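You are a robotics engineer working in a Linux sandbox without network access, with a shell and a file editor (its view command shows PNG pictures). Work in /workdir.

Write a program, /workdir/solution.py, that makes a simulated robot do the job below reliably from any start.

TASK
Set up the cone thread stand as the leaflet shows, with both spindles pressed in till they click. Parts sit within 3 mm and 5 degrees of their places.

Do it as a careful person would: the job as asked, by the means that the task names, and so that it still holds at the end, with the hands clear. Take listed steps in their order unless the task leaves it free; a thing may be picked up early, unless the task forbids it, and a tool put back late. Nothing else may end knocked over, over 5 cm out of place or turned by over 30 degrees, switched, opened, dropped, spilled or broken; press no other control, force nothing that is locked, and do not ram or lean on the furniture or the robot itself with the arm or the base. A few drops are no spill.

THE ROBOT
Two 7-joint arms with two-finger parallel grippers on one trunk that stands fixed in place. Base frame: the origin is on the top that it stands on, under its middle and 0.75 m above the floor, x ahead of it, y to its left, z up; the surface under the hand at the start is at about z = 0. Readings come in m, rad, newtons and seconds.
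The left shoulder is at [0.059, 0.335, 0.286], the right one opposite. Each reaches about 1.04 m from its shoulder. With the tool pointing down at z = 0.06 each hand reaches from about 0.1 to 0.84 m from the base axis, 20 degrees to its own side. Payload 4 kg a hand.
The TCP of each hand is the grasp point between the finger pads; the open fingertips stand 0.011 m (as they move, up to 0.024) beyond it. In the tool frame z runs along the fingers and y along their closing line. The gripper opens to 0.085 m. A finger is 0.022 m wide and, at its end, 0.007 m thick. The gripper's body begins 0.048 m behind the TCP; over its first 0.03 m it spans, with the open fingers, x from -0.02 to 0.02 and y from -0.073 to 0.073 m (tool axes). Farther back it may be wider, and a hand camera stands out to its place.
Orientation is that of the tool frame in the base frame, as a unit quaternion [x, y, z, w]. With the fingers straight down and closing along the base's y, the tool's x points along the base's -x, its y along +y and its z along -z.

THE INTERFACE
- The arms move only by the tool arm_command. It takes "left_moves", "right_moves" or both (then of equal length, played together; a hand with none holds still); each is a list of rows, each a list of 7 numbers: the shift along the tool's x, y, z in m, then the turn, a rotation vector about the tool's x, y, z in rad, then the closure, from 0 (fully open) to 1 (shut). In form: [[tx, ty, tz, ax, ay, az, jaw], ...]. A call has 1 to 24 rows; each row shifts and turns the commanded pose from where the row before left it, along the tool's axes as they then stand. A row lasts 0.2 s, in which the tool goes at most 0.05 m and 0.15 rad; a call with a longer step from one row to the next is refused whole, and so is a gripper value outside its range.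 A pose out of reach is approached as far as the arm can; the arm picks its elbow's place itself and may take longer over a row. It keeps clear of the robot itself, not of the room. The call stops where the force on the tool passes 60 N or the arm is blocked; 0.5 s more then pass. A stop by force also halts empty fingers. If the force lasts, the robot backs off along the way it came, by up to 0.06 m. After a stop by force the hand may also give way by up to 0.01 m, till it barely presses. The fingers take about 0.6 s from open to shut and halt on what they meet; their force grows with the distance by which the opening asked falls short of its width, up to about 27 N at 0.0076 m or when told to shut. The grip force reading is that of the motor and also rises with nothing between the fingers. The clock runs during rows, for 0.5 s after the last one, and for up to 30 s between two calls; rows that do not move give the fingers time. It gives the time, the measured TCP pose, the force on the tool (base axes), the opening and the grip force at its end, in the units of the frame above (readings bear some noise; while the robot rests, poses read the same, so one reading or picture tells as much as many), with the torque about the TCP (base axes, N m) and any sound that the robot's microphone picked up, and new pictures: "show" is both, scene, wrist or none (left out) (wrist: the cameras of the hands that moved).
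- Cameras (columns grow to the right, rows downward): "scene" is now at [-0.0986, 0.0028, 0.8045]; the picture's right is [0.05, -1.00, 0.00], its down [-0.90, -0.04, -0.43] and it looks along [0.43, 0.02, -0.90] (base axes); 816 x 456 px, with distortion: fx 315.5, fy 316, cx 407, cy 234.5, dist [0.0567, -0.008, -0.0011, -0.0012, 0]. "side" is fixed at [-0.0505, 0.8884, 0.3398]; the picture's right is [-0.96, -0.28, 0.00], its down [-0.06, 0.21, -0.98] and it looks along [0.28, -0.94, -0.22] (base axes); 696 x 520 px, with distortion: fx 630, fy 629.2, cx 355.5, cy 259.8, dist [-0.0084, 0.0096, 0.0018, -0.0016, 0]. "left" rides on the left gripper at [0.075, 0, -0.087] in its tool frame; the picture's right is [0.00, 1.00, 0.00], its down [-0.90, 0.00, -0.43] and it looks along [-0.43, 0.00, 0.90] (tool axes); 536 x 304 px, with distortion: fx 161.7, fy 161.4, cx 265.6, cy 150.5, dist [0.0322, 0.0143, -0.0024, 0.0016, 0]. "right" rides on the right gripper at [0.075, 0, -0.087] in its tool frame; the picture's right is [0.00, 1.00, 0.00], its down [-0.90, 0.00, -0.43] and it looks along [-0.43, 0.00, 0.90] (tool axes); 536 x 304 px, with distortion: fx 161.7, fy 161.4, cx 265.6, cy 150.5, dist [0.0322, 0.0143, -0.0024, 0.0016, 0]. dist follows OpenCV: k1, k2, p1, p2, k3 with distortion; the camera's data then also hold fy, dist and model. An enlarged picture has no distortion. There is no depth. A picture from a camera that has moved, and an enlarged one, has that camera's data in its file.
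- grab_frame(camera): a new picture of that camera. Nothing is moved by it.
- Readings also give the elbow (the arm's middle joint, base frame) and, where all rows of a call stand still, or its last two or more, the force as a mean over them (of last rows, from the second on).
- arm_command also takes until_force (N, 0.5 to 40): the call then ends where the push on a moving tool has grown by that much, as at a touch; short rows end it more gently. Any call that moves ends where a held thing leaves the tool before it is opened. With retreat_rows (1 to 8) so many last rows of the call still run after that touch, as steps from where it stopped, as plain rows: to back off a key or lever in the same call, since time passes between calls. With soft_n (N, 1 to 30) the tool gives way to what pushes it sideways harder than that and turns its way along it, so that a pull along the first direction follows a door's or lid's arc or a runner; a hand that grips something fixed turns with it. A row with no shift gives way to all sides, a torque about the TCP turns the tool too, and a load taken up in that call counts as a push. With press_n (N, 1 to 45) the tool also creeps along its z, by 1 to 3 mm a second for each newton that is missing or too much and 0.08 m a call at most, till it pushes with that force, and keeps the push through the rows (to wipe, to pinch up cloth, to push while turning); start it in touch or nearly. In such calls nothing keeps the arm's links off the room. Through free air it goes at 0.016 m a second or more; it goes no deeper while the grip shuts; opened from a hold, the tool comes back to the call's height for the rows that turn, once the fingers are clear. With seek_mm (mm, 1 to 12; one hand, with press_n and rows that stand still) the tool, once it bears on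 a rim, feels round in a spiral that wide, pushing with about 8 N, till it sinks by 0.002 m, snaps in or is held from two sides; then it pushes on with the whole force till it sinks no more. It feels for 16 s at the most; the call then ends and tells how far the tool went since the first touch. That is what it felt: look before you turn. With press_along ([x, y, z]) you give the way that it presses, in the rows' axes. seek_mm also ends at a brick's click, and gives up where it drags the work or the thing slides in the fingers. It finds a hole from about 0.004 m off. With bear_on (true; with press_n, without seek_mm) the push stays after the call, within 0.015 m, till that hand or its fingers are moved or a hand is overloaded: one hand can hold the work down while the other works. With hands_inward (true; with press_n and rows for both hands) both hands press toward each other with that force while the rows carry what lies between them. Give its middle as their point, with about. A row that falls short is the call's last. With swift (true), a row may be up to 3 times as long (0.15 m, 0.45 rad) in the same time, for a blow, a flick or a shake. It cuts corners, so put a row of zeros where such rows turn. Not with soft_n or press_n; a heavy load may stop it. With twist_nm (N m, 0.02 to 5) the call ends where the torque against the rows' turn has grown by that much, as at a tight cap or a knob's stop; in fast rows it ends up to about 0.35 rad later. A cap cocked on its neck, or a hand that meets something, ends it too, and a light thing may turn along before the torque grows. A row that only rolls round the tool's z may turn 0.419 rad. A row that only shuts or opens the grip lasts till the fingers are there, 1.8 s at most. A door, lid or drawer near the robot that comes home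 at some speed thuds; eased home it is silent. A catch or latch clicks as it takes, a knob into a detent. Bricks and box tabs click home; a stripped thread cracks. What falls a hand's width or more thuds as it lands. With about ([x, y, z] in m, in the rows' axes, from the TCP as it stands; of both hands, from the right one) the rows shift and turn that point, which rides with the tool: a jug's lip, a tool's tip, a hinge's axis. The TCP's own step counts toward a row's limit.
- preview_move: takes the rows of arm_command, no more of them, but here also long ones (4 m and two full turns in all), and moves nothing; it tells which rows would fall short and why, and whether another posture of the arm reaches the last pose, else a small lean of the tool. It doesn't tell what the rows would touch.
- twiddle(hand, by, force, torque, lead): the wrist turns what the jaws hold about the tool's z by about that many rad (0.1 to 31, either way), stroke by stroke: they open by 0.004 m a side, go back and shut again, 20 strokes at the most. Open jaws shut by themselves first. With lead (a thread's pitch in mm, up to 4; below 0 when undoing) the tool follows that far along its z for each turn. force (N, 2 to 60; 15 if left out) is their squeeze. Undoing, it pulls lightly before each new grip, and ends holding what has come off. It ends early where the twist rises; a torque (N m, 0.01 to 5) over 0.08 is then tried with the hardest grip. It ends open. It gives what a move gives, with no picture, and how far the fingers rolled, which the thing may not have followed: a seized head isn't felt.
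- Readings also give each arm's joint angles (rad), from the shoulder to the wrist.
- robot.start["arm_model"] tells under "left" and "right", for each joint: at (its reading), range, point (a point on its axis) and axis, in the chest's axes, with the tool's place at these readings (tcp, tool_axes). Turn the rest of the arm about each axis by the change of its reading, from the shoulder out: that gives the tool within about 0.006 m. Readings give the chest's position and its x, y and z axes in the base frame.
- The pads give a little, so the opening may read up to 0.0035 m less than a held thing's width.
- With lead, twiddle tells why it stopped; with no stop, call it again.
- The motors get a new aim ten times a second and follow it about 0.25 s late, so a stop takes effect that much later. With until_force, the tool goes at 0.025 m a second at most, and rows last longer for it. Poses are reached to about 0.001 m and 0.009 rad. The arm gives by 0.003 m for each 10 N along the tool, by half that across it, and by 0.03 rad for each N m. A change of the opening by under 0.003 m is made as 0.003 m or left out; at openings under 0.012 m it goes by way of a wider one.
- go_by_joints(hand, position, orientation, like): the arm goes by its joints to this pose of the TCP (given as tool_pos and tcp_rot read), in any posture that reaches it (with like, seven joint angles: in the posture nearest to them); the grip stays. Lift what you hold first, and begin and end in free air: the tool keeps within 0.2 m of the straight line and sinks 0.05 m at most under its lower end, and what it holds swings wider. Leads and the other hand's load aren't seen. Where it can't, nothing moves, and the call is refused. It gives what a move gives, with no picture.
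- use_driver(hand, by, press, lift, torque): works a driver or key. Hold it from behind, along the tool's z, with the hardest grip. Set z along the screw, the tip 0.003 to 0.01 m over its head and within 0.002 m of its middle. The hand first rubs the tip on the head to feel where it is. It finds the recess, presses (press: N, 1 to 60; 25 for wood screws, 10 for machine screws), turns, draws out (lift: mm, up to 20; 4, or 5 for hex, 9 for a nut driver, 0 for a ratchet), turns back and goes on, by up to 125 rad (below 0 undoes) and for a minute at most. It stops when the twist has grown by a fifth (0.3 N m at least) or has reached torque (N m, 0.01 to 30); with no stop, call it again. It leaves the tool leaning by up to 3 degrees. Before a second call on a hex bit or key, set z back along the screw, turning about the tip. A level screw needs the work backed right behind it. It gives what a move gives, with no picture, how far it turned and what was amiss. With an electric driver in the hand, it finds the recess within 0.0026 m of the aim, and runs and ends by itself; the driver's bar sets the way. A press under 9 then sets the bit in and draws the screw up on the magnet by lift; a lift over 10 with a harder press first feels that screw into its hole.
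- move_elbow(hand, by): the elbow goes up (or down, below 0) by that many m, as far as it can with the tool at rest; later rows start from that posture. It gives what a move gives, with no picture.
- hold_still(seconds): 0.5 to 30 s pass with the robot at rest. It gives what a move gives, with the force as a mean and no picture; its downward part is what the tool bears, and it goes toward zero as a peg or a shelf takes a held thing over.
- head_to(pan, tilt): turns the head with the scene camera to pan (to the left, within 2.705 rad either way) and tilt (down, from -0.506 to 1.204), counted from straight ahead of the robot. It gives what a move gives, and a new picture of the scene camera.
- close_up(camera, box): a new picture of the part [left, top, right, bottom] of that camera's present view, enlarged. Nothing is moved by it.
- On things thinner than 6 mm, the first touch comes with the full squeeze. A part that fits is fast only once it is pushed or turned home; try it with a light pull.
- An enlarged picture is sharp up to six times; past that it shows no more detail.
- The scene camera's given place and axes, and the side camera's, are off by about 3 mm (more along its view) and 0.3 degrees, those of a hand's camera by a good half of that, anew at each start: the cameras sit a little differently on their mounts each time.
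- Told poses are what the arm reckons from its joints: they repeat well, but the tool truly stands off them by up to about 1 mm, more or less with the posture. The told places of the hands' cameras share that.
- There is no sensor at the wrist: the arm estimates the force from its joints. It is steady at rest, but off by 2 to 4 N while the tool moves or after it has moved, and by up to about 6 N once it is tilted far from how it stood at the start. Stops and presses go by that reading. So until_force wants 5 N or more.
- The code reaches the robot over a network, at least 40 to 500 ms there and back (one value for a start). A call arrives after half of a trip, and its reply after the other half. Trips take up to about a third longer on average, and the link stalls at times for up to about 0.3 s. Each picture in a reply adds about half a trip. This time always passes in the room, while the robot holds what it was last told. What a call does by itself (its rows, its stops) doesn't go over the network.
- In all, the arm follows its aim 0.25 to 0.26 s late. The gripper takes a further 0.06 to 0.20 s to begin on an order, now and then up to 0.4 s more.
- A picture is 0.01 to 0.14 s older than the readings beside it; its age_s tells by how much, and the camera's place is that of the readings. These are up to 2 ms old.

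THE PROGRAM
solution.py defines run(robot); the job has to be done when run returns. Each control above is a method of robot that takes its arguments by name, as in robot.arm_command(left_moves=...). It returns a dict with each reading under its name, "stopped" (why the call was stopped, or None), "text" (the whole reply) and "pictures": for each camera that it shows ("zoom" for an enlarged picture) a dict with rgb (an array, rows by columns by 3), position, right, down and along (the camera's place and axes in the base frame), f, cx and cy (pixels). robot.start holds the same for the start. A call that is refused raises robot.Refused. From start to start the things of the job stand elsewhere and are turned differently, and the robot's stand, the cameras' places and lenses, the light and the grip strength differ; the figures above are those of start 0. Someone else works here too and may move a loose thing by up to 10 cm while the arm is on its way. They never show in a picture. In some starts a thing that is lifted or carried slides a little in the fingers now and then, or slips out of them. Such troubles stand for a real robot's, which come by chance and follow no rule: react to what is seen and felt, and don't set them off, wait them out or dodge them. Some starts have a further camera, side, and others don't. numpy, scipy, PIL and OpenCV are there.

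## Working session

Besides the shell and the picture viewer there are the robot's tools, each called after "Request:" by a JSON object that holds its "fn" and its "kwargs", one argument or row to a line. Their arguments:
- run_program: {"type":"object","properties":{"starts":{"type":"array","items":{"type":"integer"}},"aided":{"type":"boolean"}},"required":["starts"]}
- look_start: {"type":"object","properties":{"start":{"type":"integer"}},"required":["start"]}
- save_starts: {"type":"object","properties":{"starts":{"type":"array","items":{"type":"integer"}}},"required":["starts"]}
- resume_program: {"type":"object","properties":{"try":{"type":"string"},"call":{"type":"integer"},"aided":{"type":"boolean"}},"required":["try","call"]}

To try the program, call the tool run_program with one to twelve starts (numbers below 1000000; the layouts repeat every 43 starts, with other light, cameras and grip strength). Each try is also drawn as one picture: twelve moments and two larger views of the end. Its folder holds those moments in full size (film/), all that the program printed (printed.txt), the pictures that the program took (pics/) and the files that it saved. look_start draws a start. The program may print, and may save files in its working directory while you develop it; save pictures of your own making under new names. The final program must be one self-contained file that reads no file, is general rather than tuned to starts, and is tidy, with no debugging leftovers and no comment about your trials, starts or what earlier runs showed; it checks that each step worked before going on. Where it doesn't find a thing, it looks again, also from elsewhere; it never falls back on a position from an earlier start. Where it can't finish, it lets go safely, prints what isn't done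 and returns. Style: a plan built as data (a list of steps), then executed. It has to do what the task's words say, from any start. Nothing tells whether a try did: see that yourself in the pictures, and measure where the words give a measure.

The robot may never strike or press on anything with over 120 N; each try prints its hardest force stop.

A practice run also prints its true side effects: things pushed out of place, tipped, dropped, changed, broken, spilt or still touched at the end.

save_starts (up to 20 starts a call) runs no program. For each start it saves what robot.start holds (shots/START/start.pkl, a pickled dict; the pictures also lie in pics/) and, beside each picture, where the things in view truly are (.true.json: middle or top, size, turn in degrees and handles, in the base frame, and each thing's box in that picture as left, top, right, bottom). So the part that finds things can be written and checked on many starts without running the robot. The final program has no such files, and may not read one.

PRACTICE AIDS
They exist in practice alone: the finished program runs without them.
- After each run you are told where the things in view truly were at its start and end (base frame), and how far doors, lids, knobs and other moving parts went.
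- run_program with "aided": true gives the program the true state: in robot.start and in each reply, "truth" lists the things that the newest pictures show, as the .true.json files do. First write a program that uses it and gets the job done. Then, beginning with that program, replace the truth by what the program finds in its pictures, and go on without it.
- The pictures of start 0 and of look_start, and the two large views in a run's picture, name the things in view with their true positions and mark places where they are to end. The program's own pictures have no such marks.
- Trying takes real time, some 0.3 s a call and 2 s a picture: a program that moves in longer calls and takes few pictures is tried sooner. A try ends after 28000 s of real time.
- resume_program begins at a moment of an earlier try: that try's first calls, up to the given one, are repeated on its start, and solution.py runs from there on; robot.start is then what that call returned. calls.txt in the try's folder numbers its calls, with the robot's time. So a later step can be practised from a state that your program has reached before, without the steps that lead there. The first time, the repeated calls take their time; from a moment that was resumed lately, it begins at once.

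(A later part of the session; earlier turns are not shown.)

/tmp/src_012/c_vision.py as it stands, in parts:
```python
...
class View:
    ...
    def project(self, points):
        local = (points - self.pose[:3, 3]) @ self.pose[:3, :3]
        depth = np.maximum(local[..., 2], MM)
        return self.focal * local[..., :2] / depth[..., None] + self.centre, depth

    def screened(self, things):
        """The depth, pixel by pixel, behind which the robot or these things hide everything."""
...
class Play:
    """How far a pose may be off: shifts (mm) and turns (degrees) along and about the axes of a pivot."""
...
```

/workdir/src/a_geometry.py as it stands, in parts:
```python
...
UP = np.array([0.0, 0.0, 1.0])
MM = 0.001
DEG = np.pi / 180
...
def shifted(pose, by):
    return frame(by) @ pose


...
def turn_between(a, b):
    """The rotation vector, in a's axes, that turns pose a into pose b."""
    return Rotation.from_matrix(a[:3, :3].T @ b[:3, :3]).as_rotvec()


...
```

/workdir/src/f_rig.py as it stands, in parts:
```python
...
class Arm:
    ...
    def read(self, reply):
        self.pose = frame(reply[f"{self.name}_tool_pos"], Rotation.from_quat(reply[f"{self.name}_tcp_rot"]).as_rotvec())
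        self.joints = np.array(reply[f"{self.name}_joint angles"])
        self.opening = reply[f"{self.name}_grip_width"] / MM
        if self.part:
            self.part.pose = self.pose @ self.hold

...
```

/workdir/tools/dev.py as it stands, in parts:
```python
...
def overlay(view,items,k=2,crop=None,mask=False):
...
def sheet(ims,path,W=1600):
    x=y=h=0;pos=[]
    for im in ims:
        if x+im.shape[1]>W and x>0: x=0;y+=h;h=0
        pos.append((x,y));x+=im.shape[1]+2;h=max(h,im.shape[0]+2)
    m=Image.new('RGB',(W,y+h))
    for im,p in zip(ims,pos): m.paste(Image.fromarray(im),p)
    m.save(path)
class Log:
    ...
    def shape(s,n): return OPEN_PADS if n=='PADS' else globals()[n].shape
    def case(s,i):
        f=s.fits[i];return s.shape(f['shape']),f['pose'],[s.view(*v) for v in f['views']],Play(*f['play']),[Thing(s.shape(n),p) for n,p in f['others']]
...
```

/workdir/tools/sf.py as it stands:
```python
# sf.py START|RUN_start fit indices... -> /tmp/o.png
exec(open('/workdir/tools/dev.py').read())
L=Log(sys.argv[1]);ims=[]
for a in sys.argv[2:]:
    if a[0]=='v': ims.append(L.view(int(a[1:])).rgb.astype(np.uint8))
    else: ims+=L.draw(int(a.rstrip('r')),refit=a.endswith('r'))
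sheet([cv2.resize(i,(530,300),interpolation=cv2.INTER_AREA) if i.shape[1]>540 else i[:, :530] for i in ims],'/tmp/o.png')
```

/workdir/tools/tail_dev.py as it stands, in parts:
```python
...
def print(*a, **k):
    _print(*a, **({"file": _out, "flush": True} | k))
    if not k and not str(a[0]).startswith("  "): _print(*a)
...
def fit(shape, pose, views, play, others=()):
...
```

```bash
cd /workdir && for s in 7 32; do echo == $s; awk '/grasp .* mast/{f=1} f' runs/013_start$s/trace.txt | sed -E 's/ +/ /g; s/q \[[^]]*\]//; s/cpu=[0-9]+//' | grep -v preview | cut -c1-330 | sed -n 8,62p; done
```

```text
== 7
 fit235 register BASE ['s122'] q0.90/0.88 [0.9] [0.67] at [216.3 73.9 -0.9] moved [1. 1.9 0.2] lean 0.1
 fit236 register BASE ['l123'] q0.88/0.72 [0.88] [0.32] at [216.1 72.1 -1.3] moved [ 0.9 0.1 -0.1] lean 0.0
 fit237 gauge MAST ['r121', 's122', 'l123'] q0.57/0.57 [0.49 0.58 0.68] [0.51 0.38 0.33] at [213.2 70.1 49.2] moved [-2.2 -0.4 1.8] lean 0.4
 align mast [ 2.01 1.94 -12.21] 0.81 [0.49 0.58 0.68] [0.23 0.26 0.44]
#303 t=378  right 4 {'until_force': 7} [0.2138, 0.0739, 0.2525] F [-0.5, -0.7, 0.6] w 0.0101  
#304 t=379  right 1 {'until_force': 7} [0.2139, 0.0739, 0.2523] F [-0.4, -0.9, 0.6] w 0.0101  
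#305 t=380  right 1 {'until_force': 7} [0.2141, 0.075, 0.2507] F [-0.5, -0.4, 0.7] w 0.0101  
#306 t=380  right 1 {'until_force': 7} [0.2132, 0.074, 0.2519] F [-0.3, -0.4, 0.2] w 0.0101  
#307 t=381  right 1 {'until_force': 7} [0.2137, 0.074, 0.2519] F [-0.3, -0.1, 0.1] w 0.0101  
 fit238 register BASE ['r124'] q0.88/0.88 [0.88] [0.58] at [215.3 72.4 -1. ] moved [0. 0.4 0.1] lean 0.1
 fit239 register BASE ['s125'] q0.90/0.89 [0.9] [0.66] at [215.2 71.9 -1. ] moved [-0.1 -0.2 0.2] lean 0.1
 fit240 register BASE ['l126'] q0.86/0.68 [0.86] [0.31] at [216.3 72.2 -1. ] moved [1. 0.2 0.2] lean 0.0
 fit241 gauge MAST ['r124', 's125', 'l126'] q0.59/0.59 [0.49 0.61 0.69] [0.52 0.38 0.37] at [217. 72.4 37.7] moved [1.7 1. 0.5] lean 0.9
 align mast [-1.73 -0.41 -0.67] 0.82 [0.49 0.61 0.69] [0.22 0.25 0.4 ]
#311 t=383  right 1 {'until_force': 7} [0.2141, 0.0754, 0.2518] F [-1.0, 0.1, 0.1] w 0.0101  
#312 t=384  right 1 {'until_force': 7} [0.214, 0.0737, 0.2504] F [-0.7, 0.3, -0.1] w 0.0101  
#313 t=385  right 1 {'until_force': 7} [0.2139, 0.0727, 0.2515] F [-0.6, 0.1, -0.2] w 0.0101  
#314 t=386  right 1 {'until_force': 7} [0.2135, 0.0727, 0.2508] F [-0.3, 0.5, -0.4] w 0.0101  
#315 t=387  right 1 {'until_force': 7} [0.2139, 0.075, 0.2515] F [-1.0, -0.7, -0.3] w 0.0101  
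#316 t=389  right 7 {'until_force': 7} [0.214, 0.0749, 0.2486] F [-0.9, -0.8, 1.1] w 0.0101  stopped in row 6 (right hand): the force on the tool changed by as much as was asked; the 
 down True [ 0.1 -0.1 -2.9] 27.5 False
#317 t=406  right 2 {'press_n': 8, 'seek_mm': 4, 'press_along': [0.25721961182022035, 0.003970611474166996, 0.9663448171018334]} [0.214, 0.0745, 0.2482] F [-1.0, -0.5, 9.3] w 0.0101  ['the right tool went since the first touch: [-0.0001, -0.0006, -0.0004]']
 sought [-0.4 2.2 -3.3]
#318 t=407  right 1 {} [0.2141, 0.0718, 0.2642] F [-1.5, 0.8, -0.6] w 0.0101  
stand the mast in its socket, eyes over the cones: the mast did not go in
#320 t=408  right 2 {} [0.214, 0.0756, 0.2817] F [-0.5, -0.1, -1.0] w 0.0101  
 fit242 follow BASE ['r127'] q0.85/0.85 [0.85] [0.86] at [215.1 72.1 -1.2] moved [-0.1 0.1 -0.1] lean 0.1
#322 t=410  right 4 {'until_force': 7} [0.2143, 0.0752, 0.2624] F [-0.6, 0.2, 0.5] w 0.0101  
 fit243 register BASE ['r128'] q0.88/0.88 [0.88] [0.59] at [215.3 72.1 -1. ] moved [ 0.2 -0. 0.3] lean 0.1
 fit244 register BASE ['s129'] q0.90/0.89 [0.9] [0.67] at [215.2 71.9 -1.2] moved [ 0.1 -0.3 0.1] lean 0.1
 fit245 register BASE ['l130'] q0.87/0.75 [0.87] [0.34] at [216.1 72.1 -1.2] moved [ 1. -0. 0.] lean 0.1
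 fit246 gauge MAST ['r128', 's129', 'l130'] q0.61/0.61 [0.52 0.68 0.66] [0.51 0.39 0.34] at [217. 70.2 47.2] moved [ 1.2 -1.9 -1. ] lean 0.9
 align mast [ -1.93 1.95 -10.18] 0.89 [0.52 0.68 0.66] [0.22 0.27 0.39]
#326 t=413  right 3 {'until_force': 7} [0.2139, 0.0741, 0.2533] F [-0.5, 0.0, 1.2] w 0.0101  
#327 t=414  right 1 {'until_force': 7} [0.2157, 0.0741, 0.252] F [-1.2, -0.3, 1.1] w 0.0101  
#328 t=414  right 1 {'until_force': 7} [0.2156, 0.0741, 0.2519] F [-1.2, -0.3, 1.1] w 0.0101  
#329 t=415  right 1 {'until_force': 7} [0.2164, 0.0728, 0.253] F [-1.1, -0.2, 0.8] w 0.0101  
#330 t=416  right 1 {'until_force': 7} [0.2153, 0.0736, 0.2516] F [-1.0, -0.8, 0.7] w 0.0101  
 fit247 register BASE ['r131'] q0.88/0.88 [0.88] [0.57] at [215.6 72.3 -1.1] moved [0.4 0.1 0.2] lean 0.1
 fit248 register BASE ['s132'] q0.90/0.89 [0.9] [0.65] at [215.1 72. -1.4] moved [ 0. -0.1 -0.1] lean 0.1
 fit249 register BASE ['l133'] q0.85/0.66 [0.85] [0.31] at [216.1 72. -1.3] moved [ 1. -0.2 -0.1] lean 0.1
 fit250 gauge MAST ['r131', 's132', 'l133'] q0.60/0.60 [0.52 0.58 0.71] [0.52 0.4 0.37] at [214.3 71.5 37.1] moved [-0.2 -0.7 0.8] lean 0.4
 align mast [ 0.76 0.64 -0.14] 0.52 [0.52 0.58 0.71] [0.23 0.26 0.4 ]
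#334 t=418  right 1 {'until_force': 7} [0.2166, 0.0745, 0.2516] F [-0.9, -0.8, 1.4] w 0.0101  
#335 t=419  right 1 {'until_force': 7} [0.2165, 0.0744, 0.2518] F [-1.0, -0.7, 1.4] w 0.0101  
#336 t=420  right 1 {'until_force': 7} [0.2154, 0.0733, 0.2514] F [-0.5, -0.8, 1.5] w 0.0101  
#337 t=421  right 1 {'until_force': 7} [0.2158, 0.0744, 0.251] F [-0.7, -0.9, 1.3] w 0.0101  
#338 t=423  right 7 {'until_force': 7} [0.2163, 0.0746, 0.2414] F [-0.3, 0.0, 0.8] w 0.0101  
 down False [ 1.1 0.4 -9.6] 20.2 False
#339 t=424  right 4 {'until_force': 10} [0.2166, 0.0747, 0.227] F [-0.8, -0.4, 1.7] w 0.0101  
 down False [ 0.8 0.3 -24. ] 5.8 False
#340 t=427  right 8 {'until_force': 7} [0.2166, 0.0741, 0.2213] F [-1.5, 0.4, 2.0] w 0.0101  stopped in row 8 (right hand): the force on the tool changed by as much as was asked; the 
 down True [ 1.4 -0.1 -29.7] 0.1 False
#341 t=428  right 1 {} [0.2165, 0.0741, 0.2213] F [-1.7, 0.4, 1.8] w 0.0301  
#342 t=429  right 4 {} [0.2052, 0.0898, 0.299] F [-1.6, -1.5, 0.1] w 0.0301  
== 32
 fit235 register BASE ['r131'] q0.90/0.90 [0.9] [0.59] at [ 226.7 -165.7 -1. ] moved [-0.3 0.1 0.1] lean 0.1
 fit236 register BASE ['s132'] q0.87/0.84 [0.87] [0.66] at [ 228.3 -163.5 -0.7] moved [1.3 2.3 0.3] lean 0.1
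 fit237 register BASE ['l133'] q0.90/0.80 [0.9] [0.36] at [ 227.7 -167.2 -1.3] moved [ 0.7 -1.5 -0.3] lean 0.1
 fit238 gauge MAST ['r131', 's132', 'l133'] q0.66/0.66 [0.63 0.64 0.74] [0.51 0.34 0.23] at [ 227.4 -168.8 49.6] moved [-0.5 -2.5 1.5] lean 1.4
 align mast [ -0.41 3.04 -12.59] 1.53 [0.63 0.64 0.74] [0.24 0.26 0.29]
#350 t=501  right 4 {'until_force': 7} [0.228, -0.1652, 0.2524] F [-0.6, 0.6, -0.7] w 0.01  stopped in row 4 (right hand): the force on the tool changed by as much as was asked; the 
#351 t=502  right 1 {'until_force': 7} [0.2277, -0.1648, 0.2524] F [-0.5, -0.8, 4.0] w 0.01  
#352 t=503  right 1 {'until_force': 7} [0.2273, -0.1637, 0.2523] F [-0.9, -0.2, 9.0] w 0.01  
#353 t=504  right 1 {'until_force': 7} [0.2277, -0.1634, 0.2523] F [-1.1, 0.2, 12.9] w 0.01  
#354 t=504  right 1 {'until_force': 7} [0.2273, -0.1633, 0.2523] F [-2.2, 0.7, 15.7] w 0.01  
 fit239 register BASE ['r134'] q0.92/0.92 [0.92] [0.6] at [ 226.8 -165.8 -1.3] moved [-0.2 -0. -0.3] lean 0.1
 fit240 register BASE ['s135'] q0.86/0.83 [0.86] [0.66] at [ 227. -165.8 -1.2] moved [ 0. -0. -0.2] lean 0.1
 fit241 register BASE ['l136'] q0.87/0.70 [0.87] [0.32] at [ 227.7 -167.3 -1.2] moved [ 0.7 -1.5 -0.1] lean 0.1
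 fit242 gauge MAST ['r134', 's135', 'l136'] q0.67/0.67 [0.65 0.65 0.76] [0.54 0.34 0.27] at [ 226.6 -166.1 39.6] moved [-0.6 -0.4 0.1] lean 1.0
 align mast [ 0.36 0.37 -2.61] 0.96 [0.65 0.65 0.76] [0.23 0.26 0.3 ]
#358 t=508  right 2 {'until_force': 7} [0.2274, -0.1641, 0.2521] F [-1.2, -0.3, -0.8] w 0.01  stopped in row 2 (right hand): the force on the tool changed by as much as was asked; the 
#359 t=508  right 1 {'until_force': 7} [0.2275, -0.1646, 0.2521] F [-0.9, 1.2, 4.7] w 0.01  
#360 t=510  right 1 {'until_force': 7} [0.2284, -0.1652, 0.2521] F [-0.5, 2.8, 7.2] w 0.01  
#361 t=510  right 1 {'until_force': 7} [0.229, -0.1666, 0.2522] F [-3.1, 1.3, 10.7] w 0.01  
#362 t=512  right 1 {'until_force': 7} [0.229, -0.1666, 0.2522] F [0.3, -0.3, -2.9] w 0.01  stopped in row 1 (right hand): the force on the tool changed by as much as was asked; the 
 fit243 register BASE ['r137'] q0.92/0.92 [0.92] [0.61] at [ 226.8 -165.7 -1.6] moved [-0.2 0.1 -0.6] lean 0.0
 fit244 register BASE ['s138'] q0.86/0.85 [0.86] [0.66] at [ 226.9 -165.7 -0.9] moved [-0.1 0. 0.1] lean 0.1
 fit245 register BASE ['l139'] q0.87/0.69 [0.87] [0.32] at [ 227.7 -167.3 -1.4] moved [ 0.8 -1.6 -0.3] lean 0.2
 fit246 gauge MAST ['r137', 's138', 'l139'] q0.66/0.66 [0.6 0.67 0.77] [0.55 0.35 0.26] at [ 226.9 -165.9 39.9] moved [-0.3 -0.5 0.4] lean 0.1
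 align mast [ 0.07 0.15 -2.88] 1.15 [0.6 0.67 0.77] [0.23 0.25 0.29]
#366 t=515  right 2 {'until_force': 7} [0.2285, -0.1654, 0.2522] F [-0.7, 0.2, -1.4] w 0.01  stopped in row 2 (right hand): the force on the tool changed by as much as was asked; the 
#367 t=516  right 1 {'until_force': 7} [0.229, -0.1649, 0.252] F [-1.8, 0.0, 3.5] w 0.01  
#368 t=517  right 1 {'until_force': 7} [0.2289, -0.1651, 0.252] F [-1.7, 0.4, 9.0] w 0.01  
#369 t=518  right 1 {'until_force': 7} [0.2295, -0.1654, 0.252] F [-2.5, 0.8, 13.9] w 0.01  
#370 t=519  right 1 {'until_force': 7} [0.2292, -0.165, 0.252] F [-2.2, -0.7, 18.7] w 0.01  
 fit247 register BASE ['r140'] q0.94/0.94 [0.94] [0.59] at [ 226.8 -165.7 -1.2] moved [-0.2 0.1 -0.1] lean 0.1
 fit248 register BASE ['s141'] q0.86/0.84 [0.86] [0.66] at [ 227. -165.7 -1.1] moved [-0. 0. -0.1] lean 0.1
 fit249 register BASE ['l142'] q0.87/0.70 [0.87] [0.32] at [ 227.6 -167.3 -1.2] moved [ 0.7 -1.5 -0.2] lean 0.2
 fit250 gauge MAST ['r140', 's141', 'l142'] q0.66/0.66 [0.63 0.63 0.78] [0.53 0.34 0.26] at [ 227.8 -166.8 40.1] moved [ 0.6 -2.1 0.4] lean 0.6
 align mast [-0.84 1.05 -3.1 ] 0.9 [0.63 0.63 0.78] [0.24 0.26 0.28]
#374 t=522  right 1 {'until_force': 7} [0.2301, -0.1666, 0.252] F [-1.2, 1.9, -1.4] w 0.01  stopped in row 1 (right hand): the force on the tool changed by as much as was asked; the 
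#375 t=523  right 2 {'until_force': 7} [0.2281, -0.1662, 0.2522] F [-1.5, 1.4, -2.8] w 0.01  stopped in row 2 (right hand): the force on the tool changed by as much as was asked; the 
#376 t=524  right 9 {'until_force': 7} [0.2292, -0.1658, 0.252] F [1.5, 2.0, -3.5] w 0.01  stopped in row 3 (right hand): the force on the tool changed by as much as was asked; the 
 down True [ 0.1 0.5 -0.2] 33.1 False
#377 t=542  right 2 {'press_n': 8, 'seek_mm': 4, 'press_along': [0.23850842309306386, -0.01121080713814683, 0.9710757179113125]} [0.2289, -0.167, 0.2518] F [-1.8, 2.2, 7.0] w 0.01  ['the right tool went since the first touch: [-0.0005, -0.0011, -0.0003]']
 sought [ 0.1 2.4 -0.4]
#378 t=543  right 1 {} [0.228, -0.1688, 0.2681] F [0.4, -0.5, -2.3] w 0.01  
stand the mast in its socket, eyes over the cones: the mast did not go in
#380 t=544  right 1 {} [0.2276, -0.1662, 0.2807] F [1.5, 0.9, -2.7] w 0.01  
 fit251 follow BASE ['r143'] q0.89/0.89 [0.89] [0.84] at [ 226.8 -166.1 -1.2] moved [-0.1 -0.3 -0.2] lean 0.1
#382 t=546  right 5 {'until_force': 7} [0.2283, -0.1655, 0.2594] F [-1.2, 0.4, -3.9] w 0.01  
 fit252 register BASE ['r144'] q0.92/0.92 [0.92] [0.61] at [ 226.7 -165.8 -1.3] moved [-0.1 0.3 -0.1] lean 0.1
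 fit253 register BASE ['s145'] q0.86/0.84 [0.86] [0.66] at [ 226.9 -165.7 -1. ] moved [0.1 0.4 0.2] lean 0.1
 fit254 register BASE ['l146'] q0.87/0.74 [0.87] [0.34] at [ 227.6 -167.4 -1.4] moved [ 0.8 -1.3 -0.2] lean 0.2
 fit255 gauge MAST ['r144', 's145', 'l146'] q0.66/0.66 [0.67 0.59 0.76] [0.52 0.33 0.23] at [ 230.7 -168.8 48.2] moved [ 3. -2.8 0.7] lean 1.5
 align mast [ -3.9 2.74 -11.2 ] 1.46 [0.67 0.59 0.76] [0.24 0.26 0.28]
#386 t=550  right 3 {'until_force': 7} [0.2275, -0.1662, 0.2511] F [1.1, 0.1, -2.2] w 0.01  stopped in row 3 (right hand): the force on the tool changed by as much as was asked; the 
#387 t=551  right 1 {'until_force': 7} [0.2275, -0.1662, 0.2494] F [-1.4, -0.3, -3.3] w 0.01  
#388 t=552  right 1 {'until_force': 7} [0.2274, -0.1662, 0.2491] F [-1.4, -0.4, -3.2] w 0.01  
#389 t=553  right 1 {'until_force': 7} [0.2274, -0.1653, 0.2477] F [-0.7, 0.5, -1.1] w 0.01  
```

```bash
cd /workdir && cat tools/dev.py && python3 tools/sf.py 32 238 242 v134 v135 v136
```

```text
import glob,pickle,sys,time,os
for _f in sorted(glob.glob('/workdir/src/*.py')): exec(compile(open(_f).read(),_f,'exec'))
from PIL import Image
np.set_printoptions(precision=3,suppress=True,linewidth=170)
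def campose(p):
    T=np.eye(4);T[:3,:3]=Rotation.from_matrix(np.array([p['right'],p['down'],p['along']]).T).as_matrix();T[:3,3]=p['position'];return T
def mkview(p,doubt=0.0): return View(p['cam'],p,campose(p),doubt)
def dataset(): return {int(f.split('start')[1].split('/')[0]):pickle.load(open(f,'rb')) for f in sorted(glob.glob('/workdir/runs/009_*/log.pkl')+glob.glob('/workdir/runs/010_*/log.pkl')) if 'start16' not in f}
def truth(d,name): return [t for t in d['start']['truth'] if t['name']==name]
def tpose(t,z=0): return frame([t['centre'][0],t['centre'][1],z],UP*t['yaw']*DEG)
def overlay(view,items,k=2,crop=None,mask=False):
    im=view.rgb.astype(np.uint8).copy()
    if mask: im[np.isfinite(view.screen)]//=2
    im=cv2.resize(im,None,fx=k,fy=k,interpolation=cv2.INTER_CUBIC);allp=[]
    for shape,pose,col in items:
        o=Outline.of(shape,pose,view);px=view.project(o.points)[0];allp.append(px)
        for u in px:
            if np.abs(u).max()<5000: cv2.circle(im,tuple(int(round(c*16)) for c in (u+0.5)*k-0.5),12,col,-1,cv2.LINE_AA,4)
    if crop is not None and allp:
        px=np.concatenate(allp)*k;lo=np.maximum(px.min(0)-crop,0).astype(int);hi=(px.max(0)+crop).astype(int)
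        c=im[lo[1]:max(hi[1],0),lo[0]:max(hi[0],0)]
        if c.size: im=c
    return im
def sheet(ims,path,W=1600):
    x=y=h=0;pos=[]
    for im in ims:
        if x+im.shape[1]>W and x>0: x=0;y+=h;h=0
        pos.append((x,y));x+=im.shape[1]+2;h=max(h,im.shape[0]+2)
    m=Image.new('RGB',(W,y+h))
    for im,p in zip(ims,pos): m.paste(Image.fromarray(im),p)
    m.save(path)
class Log:
    def __init__(s,run):
        s.dir=sorted(glob.glob(f'/workdir/runs/{run}*'))[-1] if '_' in str(run) else sorted(glob.glob(f'/workdir/runs/*_start{run}'))[-1]
        s.L=pickle.load(open(s.dir+'/log.pkl','rb'));s.fits=s.L['fits']
    def view(s,i,pose=None,doubt=None):
        e=s.L['views'][i];p=dict(e['pic']);p['rgb']=cv2.imdecode(p['rgb'],1)
        v=View(e['cam'],p,e['pose'] if pose is None else pose,e['doubt'] if doubt is None else doubt)
        sc=cv2.imdecode(e['screen'],-1).astype(np.float32)/1e4;v.screen=np.where(sc>6.4,np.inf,sc).astype(np.float32);return v
    def shape(s,n): return OPEN_PADS if n=='PADS' else globals()[n].shape
    def case(s,i):
        f=s.fits[i];return s.shape(f['shape']),f['pose'],[s.view(*v) for v in f['views']],Play(*f['play']),[Thing(s.shape(n),p) for n,p in f['others']]
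    def draw(s,i,k=1,refit=False,crop=None):
        sh,p,vs,pl,ot=s.case(i);out=fit(sh,p,vs,pl,ot) if refit else None
        if refit: print(i,out.quality,out.agreed,out.shown,(out.pose-p)[:3,3]*1000)
        ims=[]
        for v in vs:
            v.screen=v.screened(ot);ims.append(overlay(v,[(sh,out.pose if refit else s.fits[i]['out'][0],(255,0,255))],k,crop,mask=True))
        return ims
```

View /tmp/o.png

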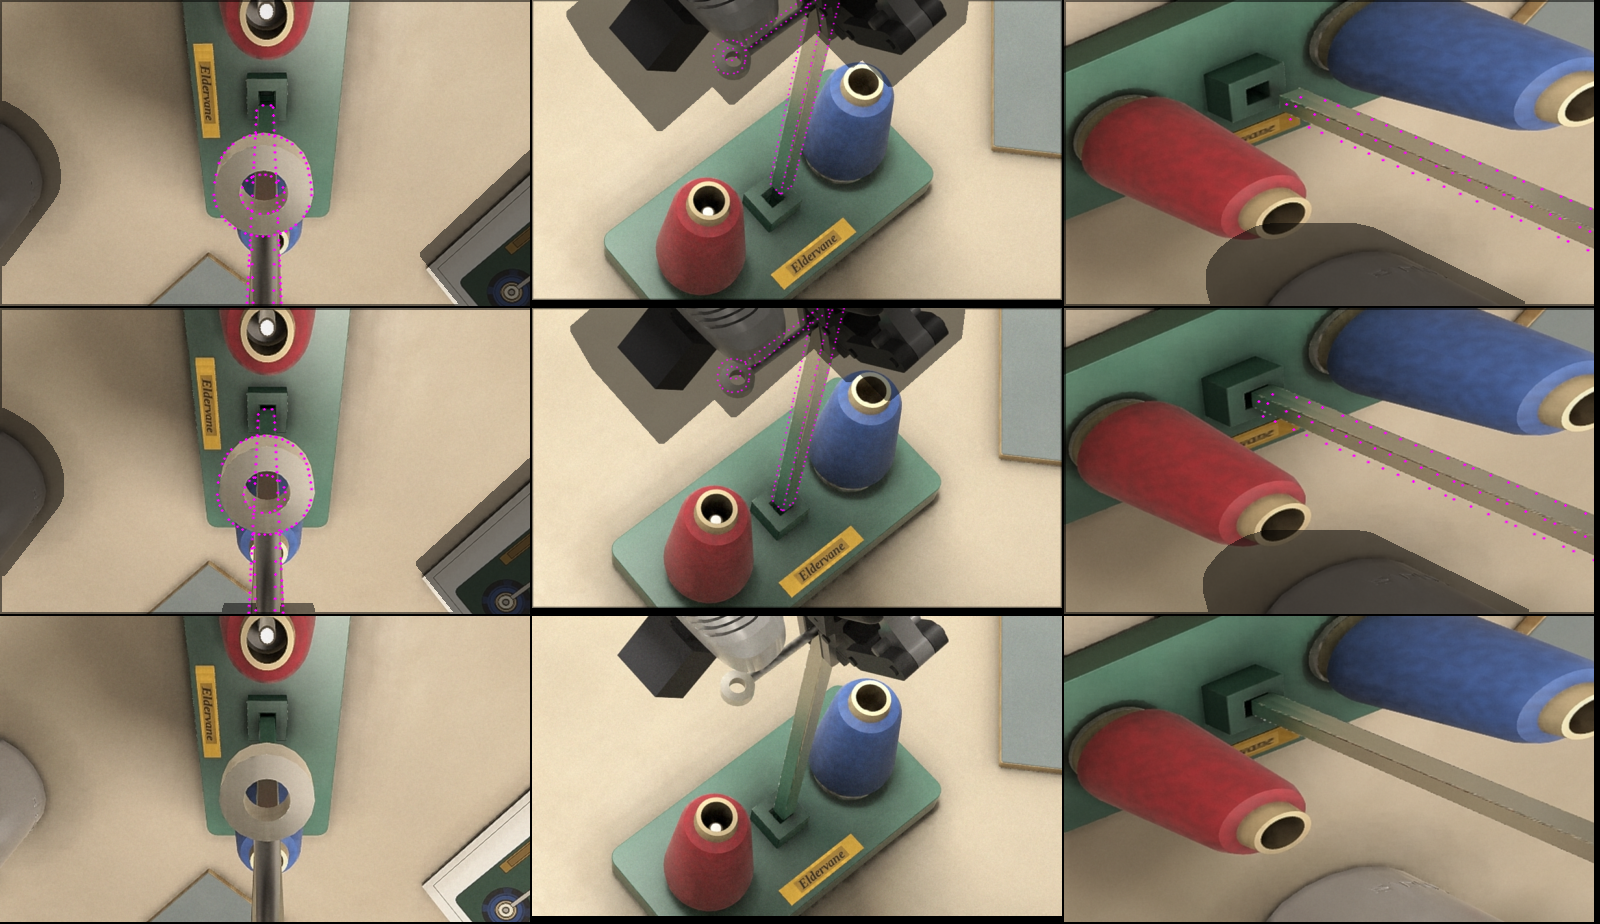

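```bash
cd /workdir && cat > /tmp/z.py <<'E'
exec(open('/workdir/tools/dev.py').read())
ims=[]
for run,fits in (('32',(238,242,255)),('7',(237,241))):
  L=Log(run)
  for i in fits:
    sh,p,vs,pl,ot=L.case(i);out=L.fits[i]['out'][0]
    for v in vs[:]:
        c=v.project(out[:3,3])[0].astype(int);k=3 if v.rgb.shape[1]<600 else 3
        raw=cv2.resize(np.clip(v.rgb*1.5,0,255).astype(np.uint8),None,fx=k,fy=k,interpolation=cv2.INTER_CUBIC)
        im=overlay(v,[(sh,out,(255,0,255))],k)
        for a in (raw,im):
            a=cv2.copyMakeBorder(a,200,200,200,200,0);ims.append(a[200+c[1]*k-90:200+c[1]*k+90,200+c[0]*k-130:200+c[0]*k+130])
sheet(ims,'/tmp/o.png')
E
python3 /tmp/z.py
```

```text
(no output)
```

View /tmp/o.png

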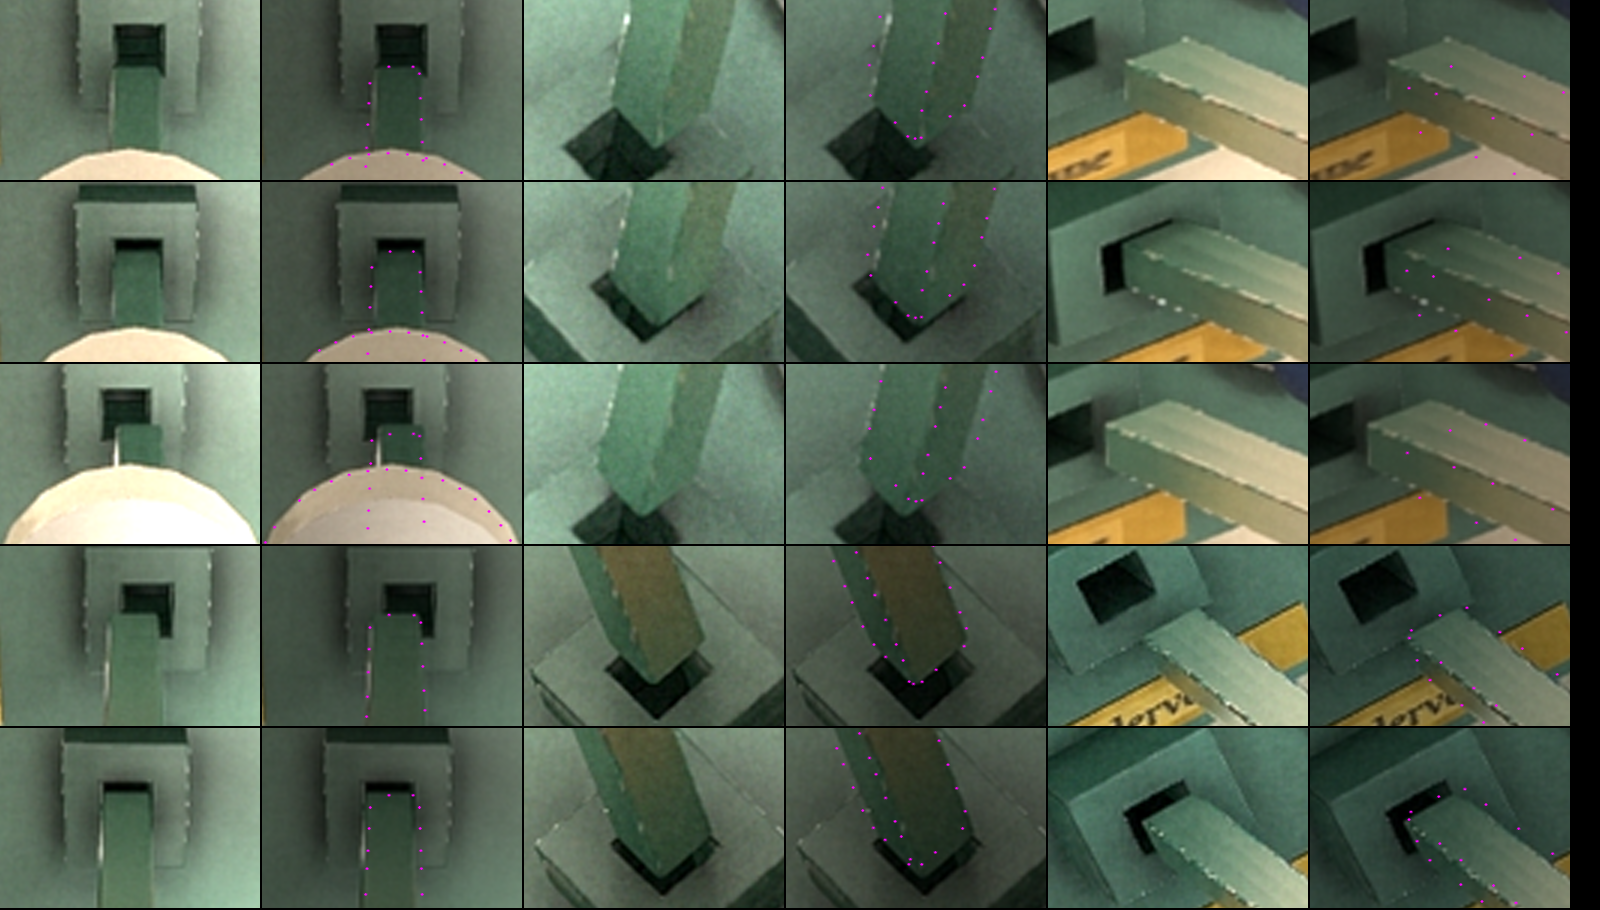

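```bash
cd /workdir && python3 - <<'E'
import json,glob,collections
S=collections.defaultdict(collections.Counter)
for s in range(43):
    T={}
    for f in glob.glob(f'shots/{s}/pics/*.true.json'):
        for t in json.load(open(f))['things']: T[(t['name'],tuple(t['centre']))]=t
    for k,t in T.items():
        if t.get('tilt',0)<2: S[k[0]][(tuple(t['size']),t['centre'][2])]+=1
for k,v in S.items(): print(k,dict(v) if len(v)<12 else list(v.items())[:12])
E
grep -E "MAST|mast" runs/013_start32/trace.txt | cut -c1-200 | head -12; grep -E "^#3[34]" runs/013_start32/trace.txt | sed -E 's/ +/ /g; s/q \[[^]]*\]//; s/cpu=[0-9]+//' | cut -c1-150
```

```text
   fit58 spot MAST_BOARD ['s13', 'r14'] q0.73/0.67 [0.72 0.74] [0.9 1. ] at [ 320.3 -430.4   -0.1] moved [-0.7 -0.8 -0.2] lean 0.1
   fit59 spot MAST ['r15', 's16'] q0.62/0.62 [0.59 0.65] [1. 1.] at [ 376.7 -446.9    5.3] moved [-1.4 -0.1 -2.5] lean 0.3
   fit231 follow MAST ['r126', 's127'] q0.66/0.66 [0.66 0.66] [1. 1.] at [ 378.3 -445.3    4.2] moved [ 1.6  1.6 -1.1] lean 0.1
   fit232 follow MAST ['r128'] q0.55/0.55 [0.55] [1.] at [ 378.2 -445.9    5.5] moved [-0.1 -0.6  1.3] lean 0.1
   fit233 follow MAST ['r129'] q0.58/0.58 [0.58] [0.92] at [ 378.8 -446.8    7.4] moved [ 0.6 -0.9  1.9] lean 0.3
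  grasp right mast tilt 15  cost 1.0
   fit238 gauge MAST ['r131', 's132', 'l133'] q0.66/0.66 [0.63 0.64 0.74] [0.51 0.34 0.23] at [ 227.4 -168.8   49.6] moved [-0.5 -2.5  1.5] lean 1.4
  align mast [ -0.41   3.04 -12.59] 1.53 [0.63 0.64 0.74] [0.24 0.26 0.29]
   fit242 gauge MAST ['r134', 's135', 'l136'] q0.67/0.67 [0.65 0.65 0.76] [0.54 0.34 0.27] at [ 226.6 -166.1   39.6] moved [-0.6 -0.4  0.1] lean 1.0
  align mast [ 0.36  0.37 -2.61] 0.96 [0.65 0.65 0.76] [0.23 0.26 0.3 ]
   fit246 gauge MAST ['r137', 's138', 'l139'] q0.66/0.66 [0.6  0.67 0.77] [0.55 0.35 0.26] at [ 226.9 -165.9   39.9] moved [-0.3 -0.5  0.4] lean 0.1
  align mast [ 0.07  0.15 -2.88] 1.15 [0.6  0.67 0.77] [0.23 0.25 0.29]
#330 t=472  right 18 {} [0.3704, -0.4709, 0.2989] F [-0.4, 0.5, -1.4] w 0.04  
#333 t=474  right 1 {} [0.3734, -0.4675, 0.2998] F [-0.3, 0.3, -2.3] w 0.04  
#334 t=476  right 9 {'until_force': 7} [0.3748, -0.4582, 0.2587] F [-1.6, 1.1, -1.7] w 0.04  
#336 t=478  right 1 {} [0.3748, -0.4569, 0.2592] F [-0.7, -1.1, -0.2] w 0.04  
#337 t=480  right 8 {'until_force': 7} [0.3786, -0.4477, 0.2213] F [-1.9, 0.8, -0.2] w 0.04  
#339 t=482  right 1 {'until_force': 7} [0.3772, -0.4479, 0.2215] F [-0.8, 1.5, -1.0] w 0.04  
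#340 t=483  right 1 {} [0.3771, -0.4478, 0.2216] F [-1.1, 1.8, -0.9] w 0.01  
#341 t=484  right 3 {} [0.3771, -0.4474, 0.2538] F [-1.6, 0.8, -1.8] w 0.01  
#342 preview_move ['every row is in reach']
#343 t=490  right 24 {} [0.3089, -0.2431, 0.3194] F [0.1, 0.3, -4.3] w 0.01  
#344 t=495  right 19 {} [0.2277, -0.1616, 0.2814] F [-1.7, 0.7, -0.7] w 0.01  
#346 t=497  right 4 {'until_force': 7} [0.2263, -0.1639, 0.2623] F [-0.4, 0.2, -3.3] w 0.01  Traceback (most recent call last):
  File "<stdin>", line 8, in <module>
KeyError: 'size'
```

```bash
cd /workdir && python3 - <<'E'
import json,glob,collections
S=collections.defaultdict(collections.Counter)
print(json.load(open('shots/32/pics/000_scene.true.json' if glob.glob('shots/32/pics/000_scene.true.json') else glob.glob('shots/32/pics/*.true.json')[0]))['things'][:6])
for s in range(43):
    T={}
    for f in glob.glob(f'shots/{s}/pics/*.true.json'):
        for t in json.load(open(f))['things']: T[(t['name'],tuple(t['centre']))]=t
    for k,t in T.items():
        if t.get('tilt',0)<2: S[k[0]][(str({a:b for a,b in t.items() if a not in('name','centre','box','yaw','tilt','handles')})[:80],t['centre'][2])]+=1
for k,v in S.items(): print(k,dict(v) if len(v)<6 else list(v.items())[:6])
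E
python3 tools/sf.py 32 59 231 232 233
```

```text
[{'name': 'thread stand base', 'centre': [0.228, -0.165, 0.017], 'size': [0.196, 0.1, 0.034], 'yaw': -60.0, 'tilt': 0, 'foot_top_z': [0.0, 0.034], 'box': [358, 238, 437, 320]}, {'name': 'cone holder', 'centre': [0.374, 0.028, 0.027], 'size': [0.044, 0.042, 0.037], 'yaw': -76.0, 'tilt': 0, 'foot_top_z': [0.008, 0.045], 'box': [296, 247, 315, 267]}, {'name': 'thread cone', 'centre': [0.151, -0.424, 0.023], 'size': [0.054, 0.052, 0.085], 'yaw': -133.0, 'tilt': 96, 'foot_top_z': [-0.016, 0.061]}, {'name': 'cone holder', 'centre': [0.202, 0.086, 0.023], 'size': [0.044, 0.042, 0.037], 'yaw': 83.0, 'tilt': 15, 'foot_top_z': [-0.001, 0.047], 'box': [291, 319, 312, 340]}, {'name': 'thread cone', 'centre': [0.17, -0.324, 0.023], 'size': [0.054, 0.052, 0.085], 'yaw': 87.0, 'tilt': 96, 'foot_top_z': [-0.016, 0.061], 'box': [455, 250, 478, 288]}, {'name': 'guide mast', 'centre': [0.377, -0.448, 0.121], 'size': [0.132, 0.014, 0.225], 'yaw': -106.0, 'tilt': 0, 'foot_top_z': [0.008, 0.233], 'box': [455, 130, 512, 191]}]
thread stand base {("{'size': [0.196, 0.1, 0.034], 'foot_top_z': [0.0, 0.034]}", 0.017): 43}
cone holder {("{'size': [0.044, 0.042, 0.037], 'foot_top_z': [0.008, 0.045]}", 0.027): 53, ("{'size': [0.044, 0.042, 0.037], 'foot_top_z': [0.0, 0.037]}", 0.019): 6}
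thread cone {("{'size': [0.054, 0.052, 0.085], 'foot_top_z': [0.0, 0.085]}", 0.043): 16, ("{'size': [0.054, 0.052, 0.085], 'foot_top_z': [0.008, 0.093]}", 0.051): 45}
guide mast {("{'size': [0.132, 0.014, 0.225], 'foot_top_z': [0.008, 0.233]}", 0.121): 43}
spindle {("{'size': [0.008, 0.008, 0.085], 'foot_top_z': [0.008, 0.093]}", 0.051): 86}
thread stand leaflet {("{'size': [0.42, 0.193, 0.265], 'foot_top_z': [0.0, 0.265]}", 0.133): 43}
thread cone board {("{'size': [0.18, 0.19, 0.034], 'foot_top_z': [0.0, 0.034]}", 0.017): 43}
spindle board {("{'size': [0.16, 0.19, 0.024], 'foot_top_z': [0.0, 0.024]}", 0.012): 43}
doll quilt [(("{'corners': [[0.541, 0.369, 0.01], [0.516, 0.541, 0.001], [0.34, 0.518, 0.025], ", 0.021), 10), (("{'corners': [[0.491, 0.419, 0.01], [0.466, 0.591, 0.001], [0.29, 0.568, 0.025], ", 0.021), 2), (("{'corners': [[0.491, 0.169, 0.01], [0.466, 0.341, 0.001], [0.29, 0.318, 0.025], ", 0.021), 1), (("{'corners': [[0.541, 0.219, 0.01], [0.516, 0.391, 0.001], [0.34, 0.368, 0.025], ", 0.021), 1), (("{'corners': [[0.491, 0.519, 0.01], [0.466, 0.691, 0.001], [0.29, 0.668, 0.025], ", 0.021), 1), (("{'corners': [[0.541, 0.169, 0.01], [0.516, 0.341, 0.001], [0.34, 0.318, 0.025], ", 0.021), 1)]
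```

View /tmp/o.png

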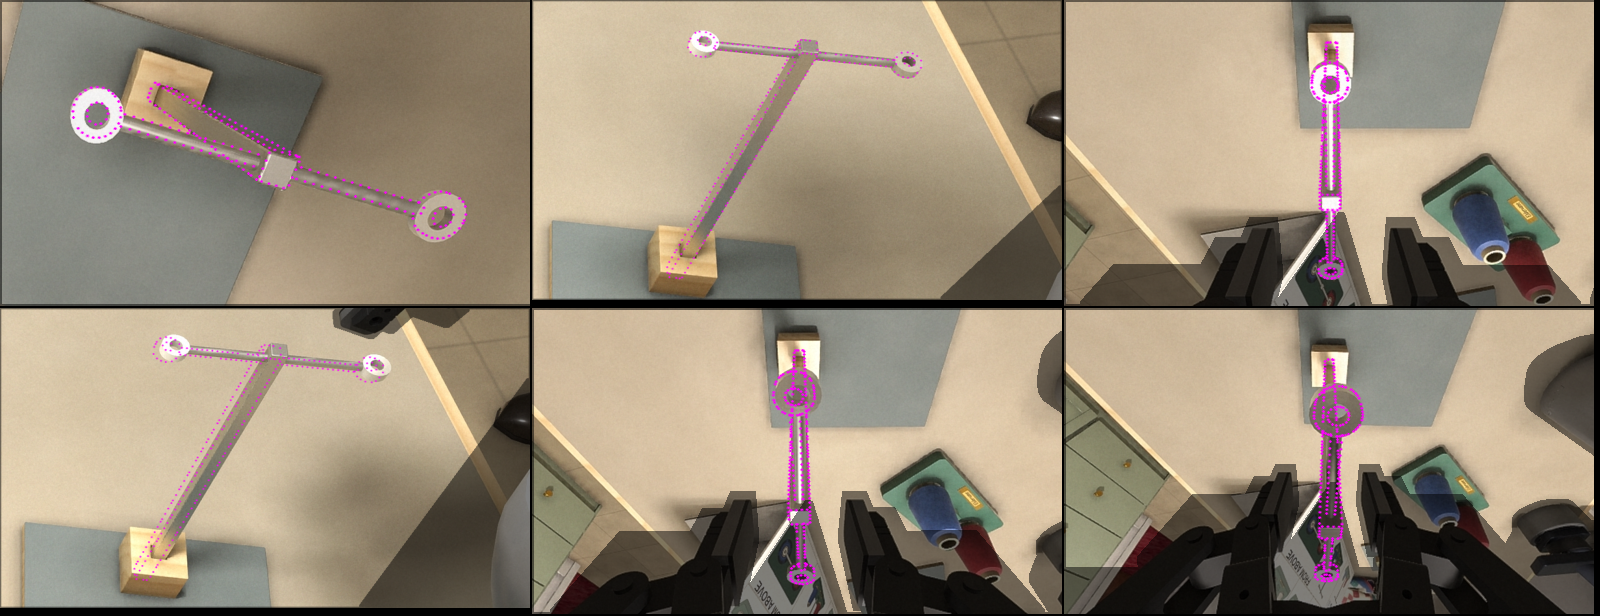

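```bash
cd /workdir && cat > /tmp/z.py <<'E'
exec(open('/workdir/tools/dev.py').read())
ims=[]
L=Log('32')
for i in (238,):
    sh,p,vs,pl,ot=L.case(i);out=L.fits[i]['out'][0]
    res=[]
    for dz in (0,-4,-7,-10):
        m=fit(sh,shifted(p,dz*MM*UP),vs,Play(pl.shift,pl.turn,shifted(pl.pivot,dz*MM*UP)),ot);print(dz,m.quality,m.agreed,(m.pose-p)[:3,3]*1000,turn_between(p,m.pose)/DEG);res.append(m.pose)
    for v in vs[:2]:
        v.screen=v.screened(ot)
        ims.append(overlay(v,[(sh,out,(255,0,255)),(sh,res[2],(0,0,255))],3)[:,400:1200] if v is vs[0] else overlay(v,[(sh,out,(255,0,255)),(sh,res[2],(0,0,255))],3)[:912,800:1590])
sheet(ims,'/tmp/o.png')
E
python3 /tmp/z.py
```

```text
0 0.6554183904553598 [0.627 0.644 0.736] [-0.549 -2.51   1.518] [ 0.252  1.129 -0.424]
-4 0.6474006722852532 [0.611 0.646 0.733] [-0.553 -2.486  1.425] [ 0.251  1.124 -0.421]
-7 0.6488211382578973 [0.611 0.649 0.734] [-0.563 -2.447  1.44 ] [ 0.236  1.123 -0.45 ]
-10 0.594543634169597 [0.467 0.664 0.778] [ 1.409 -3.933 -5.506] [0.036 1.073 0.285]
```

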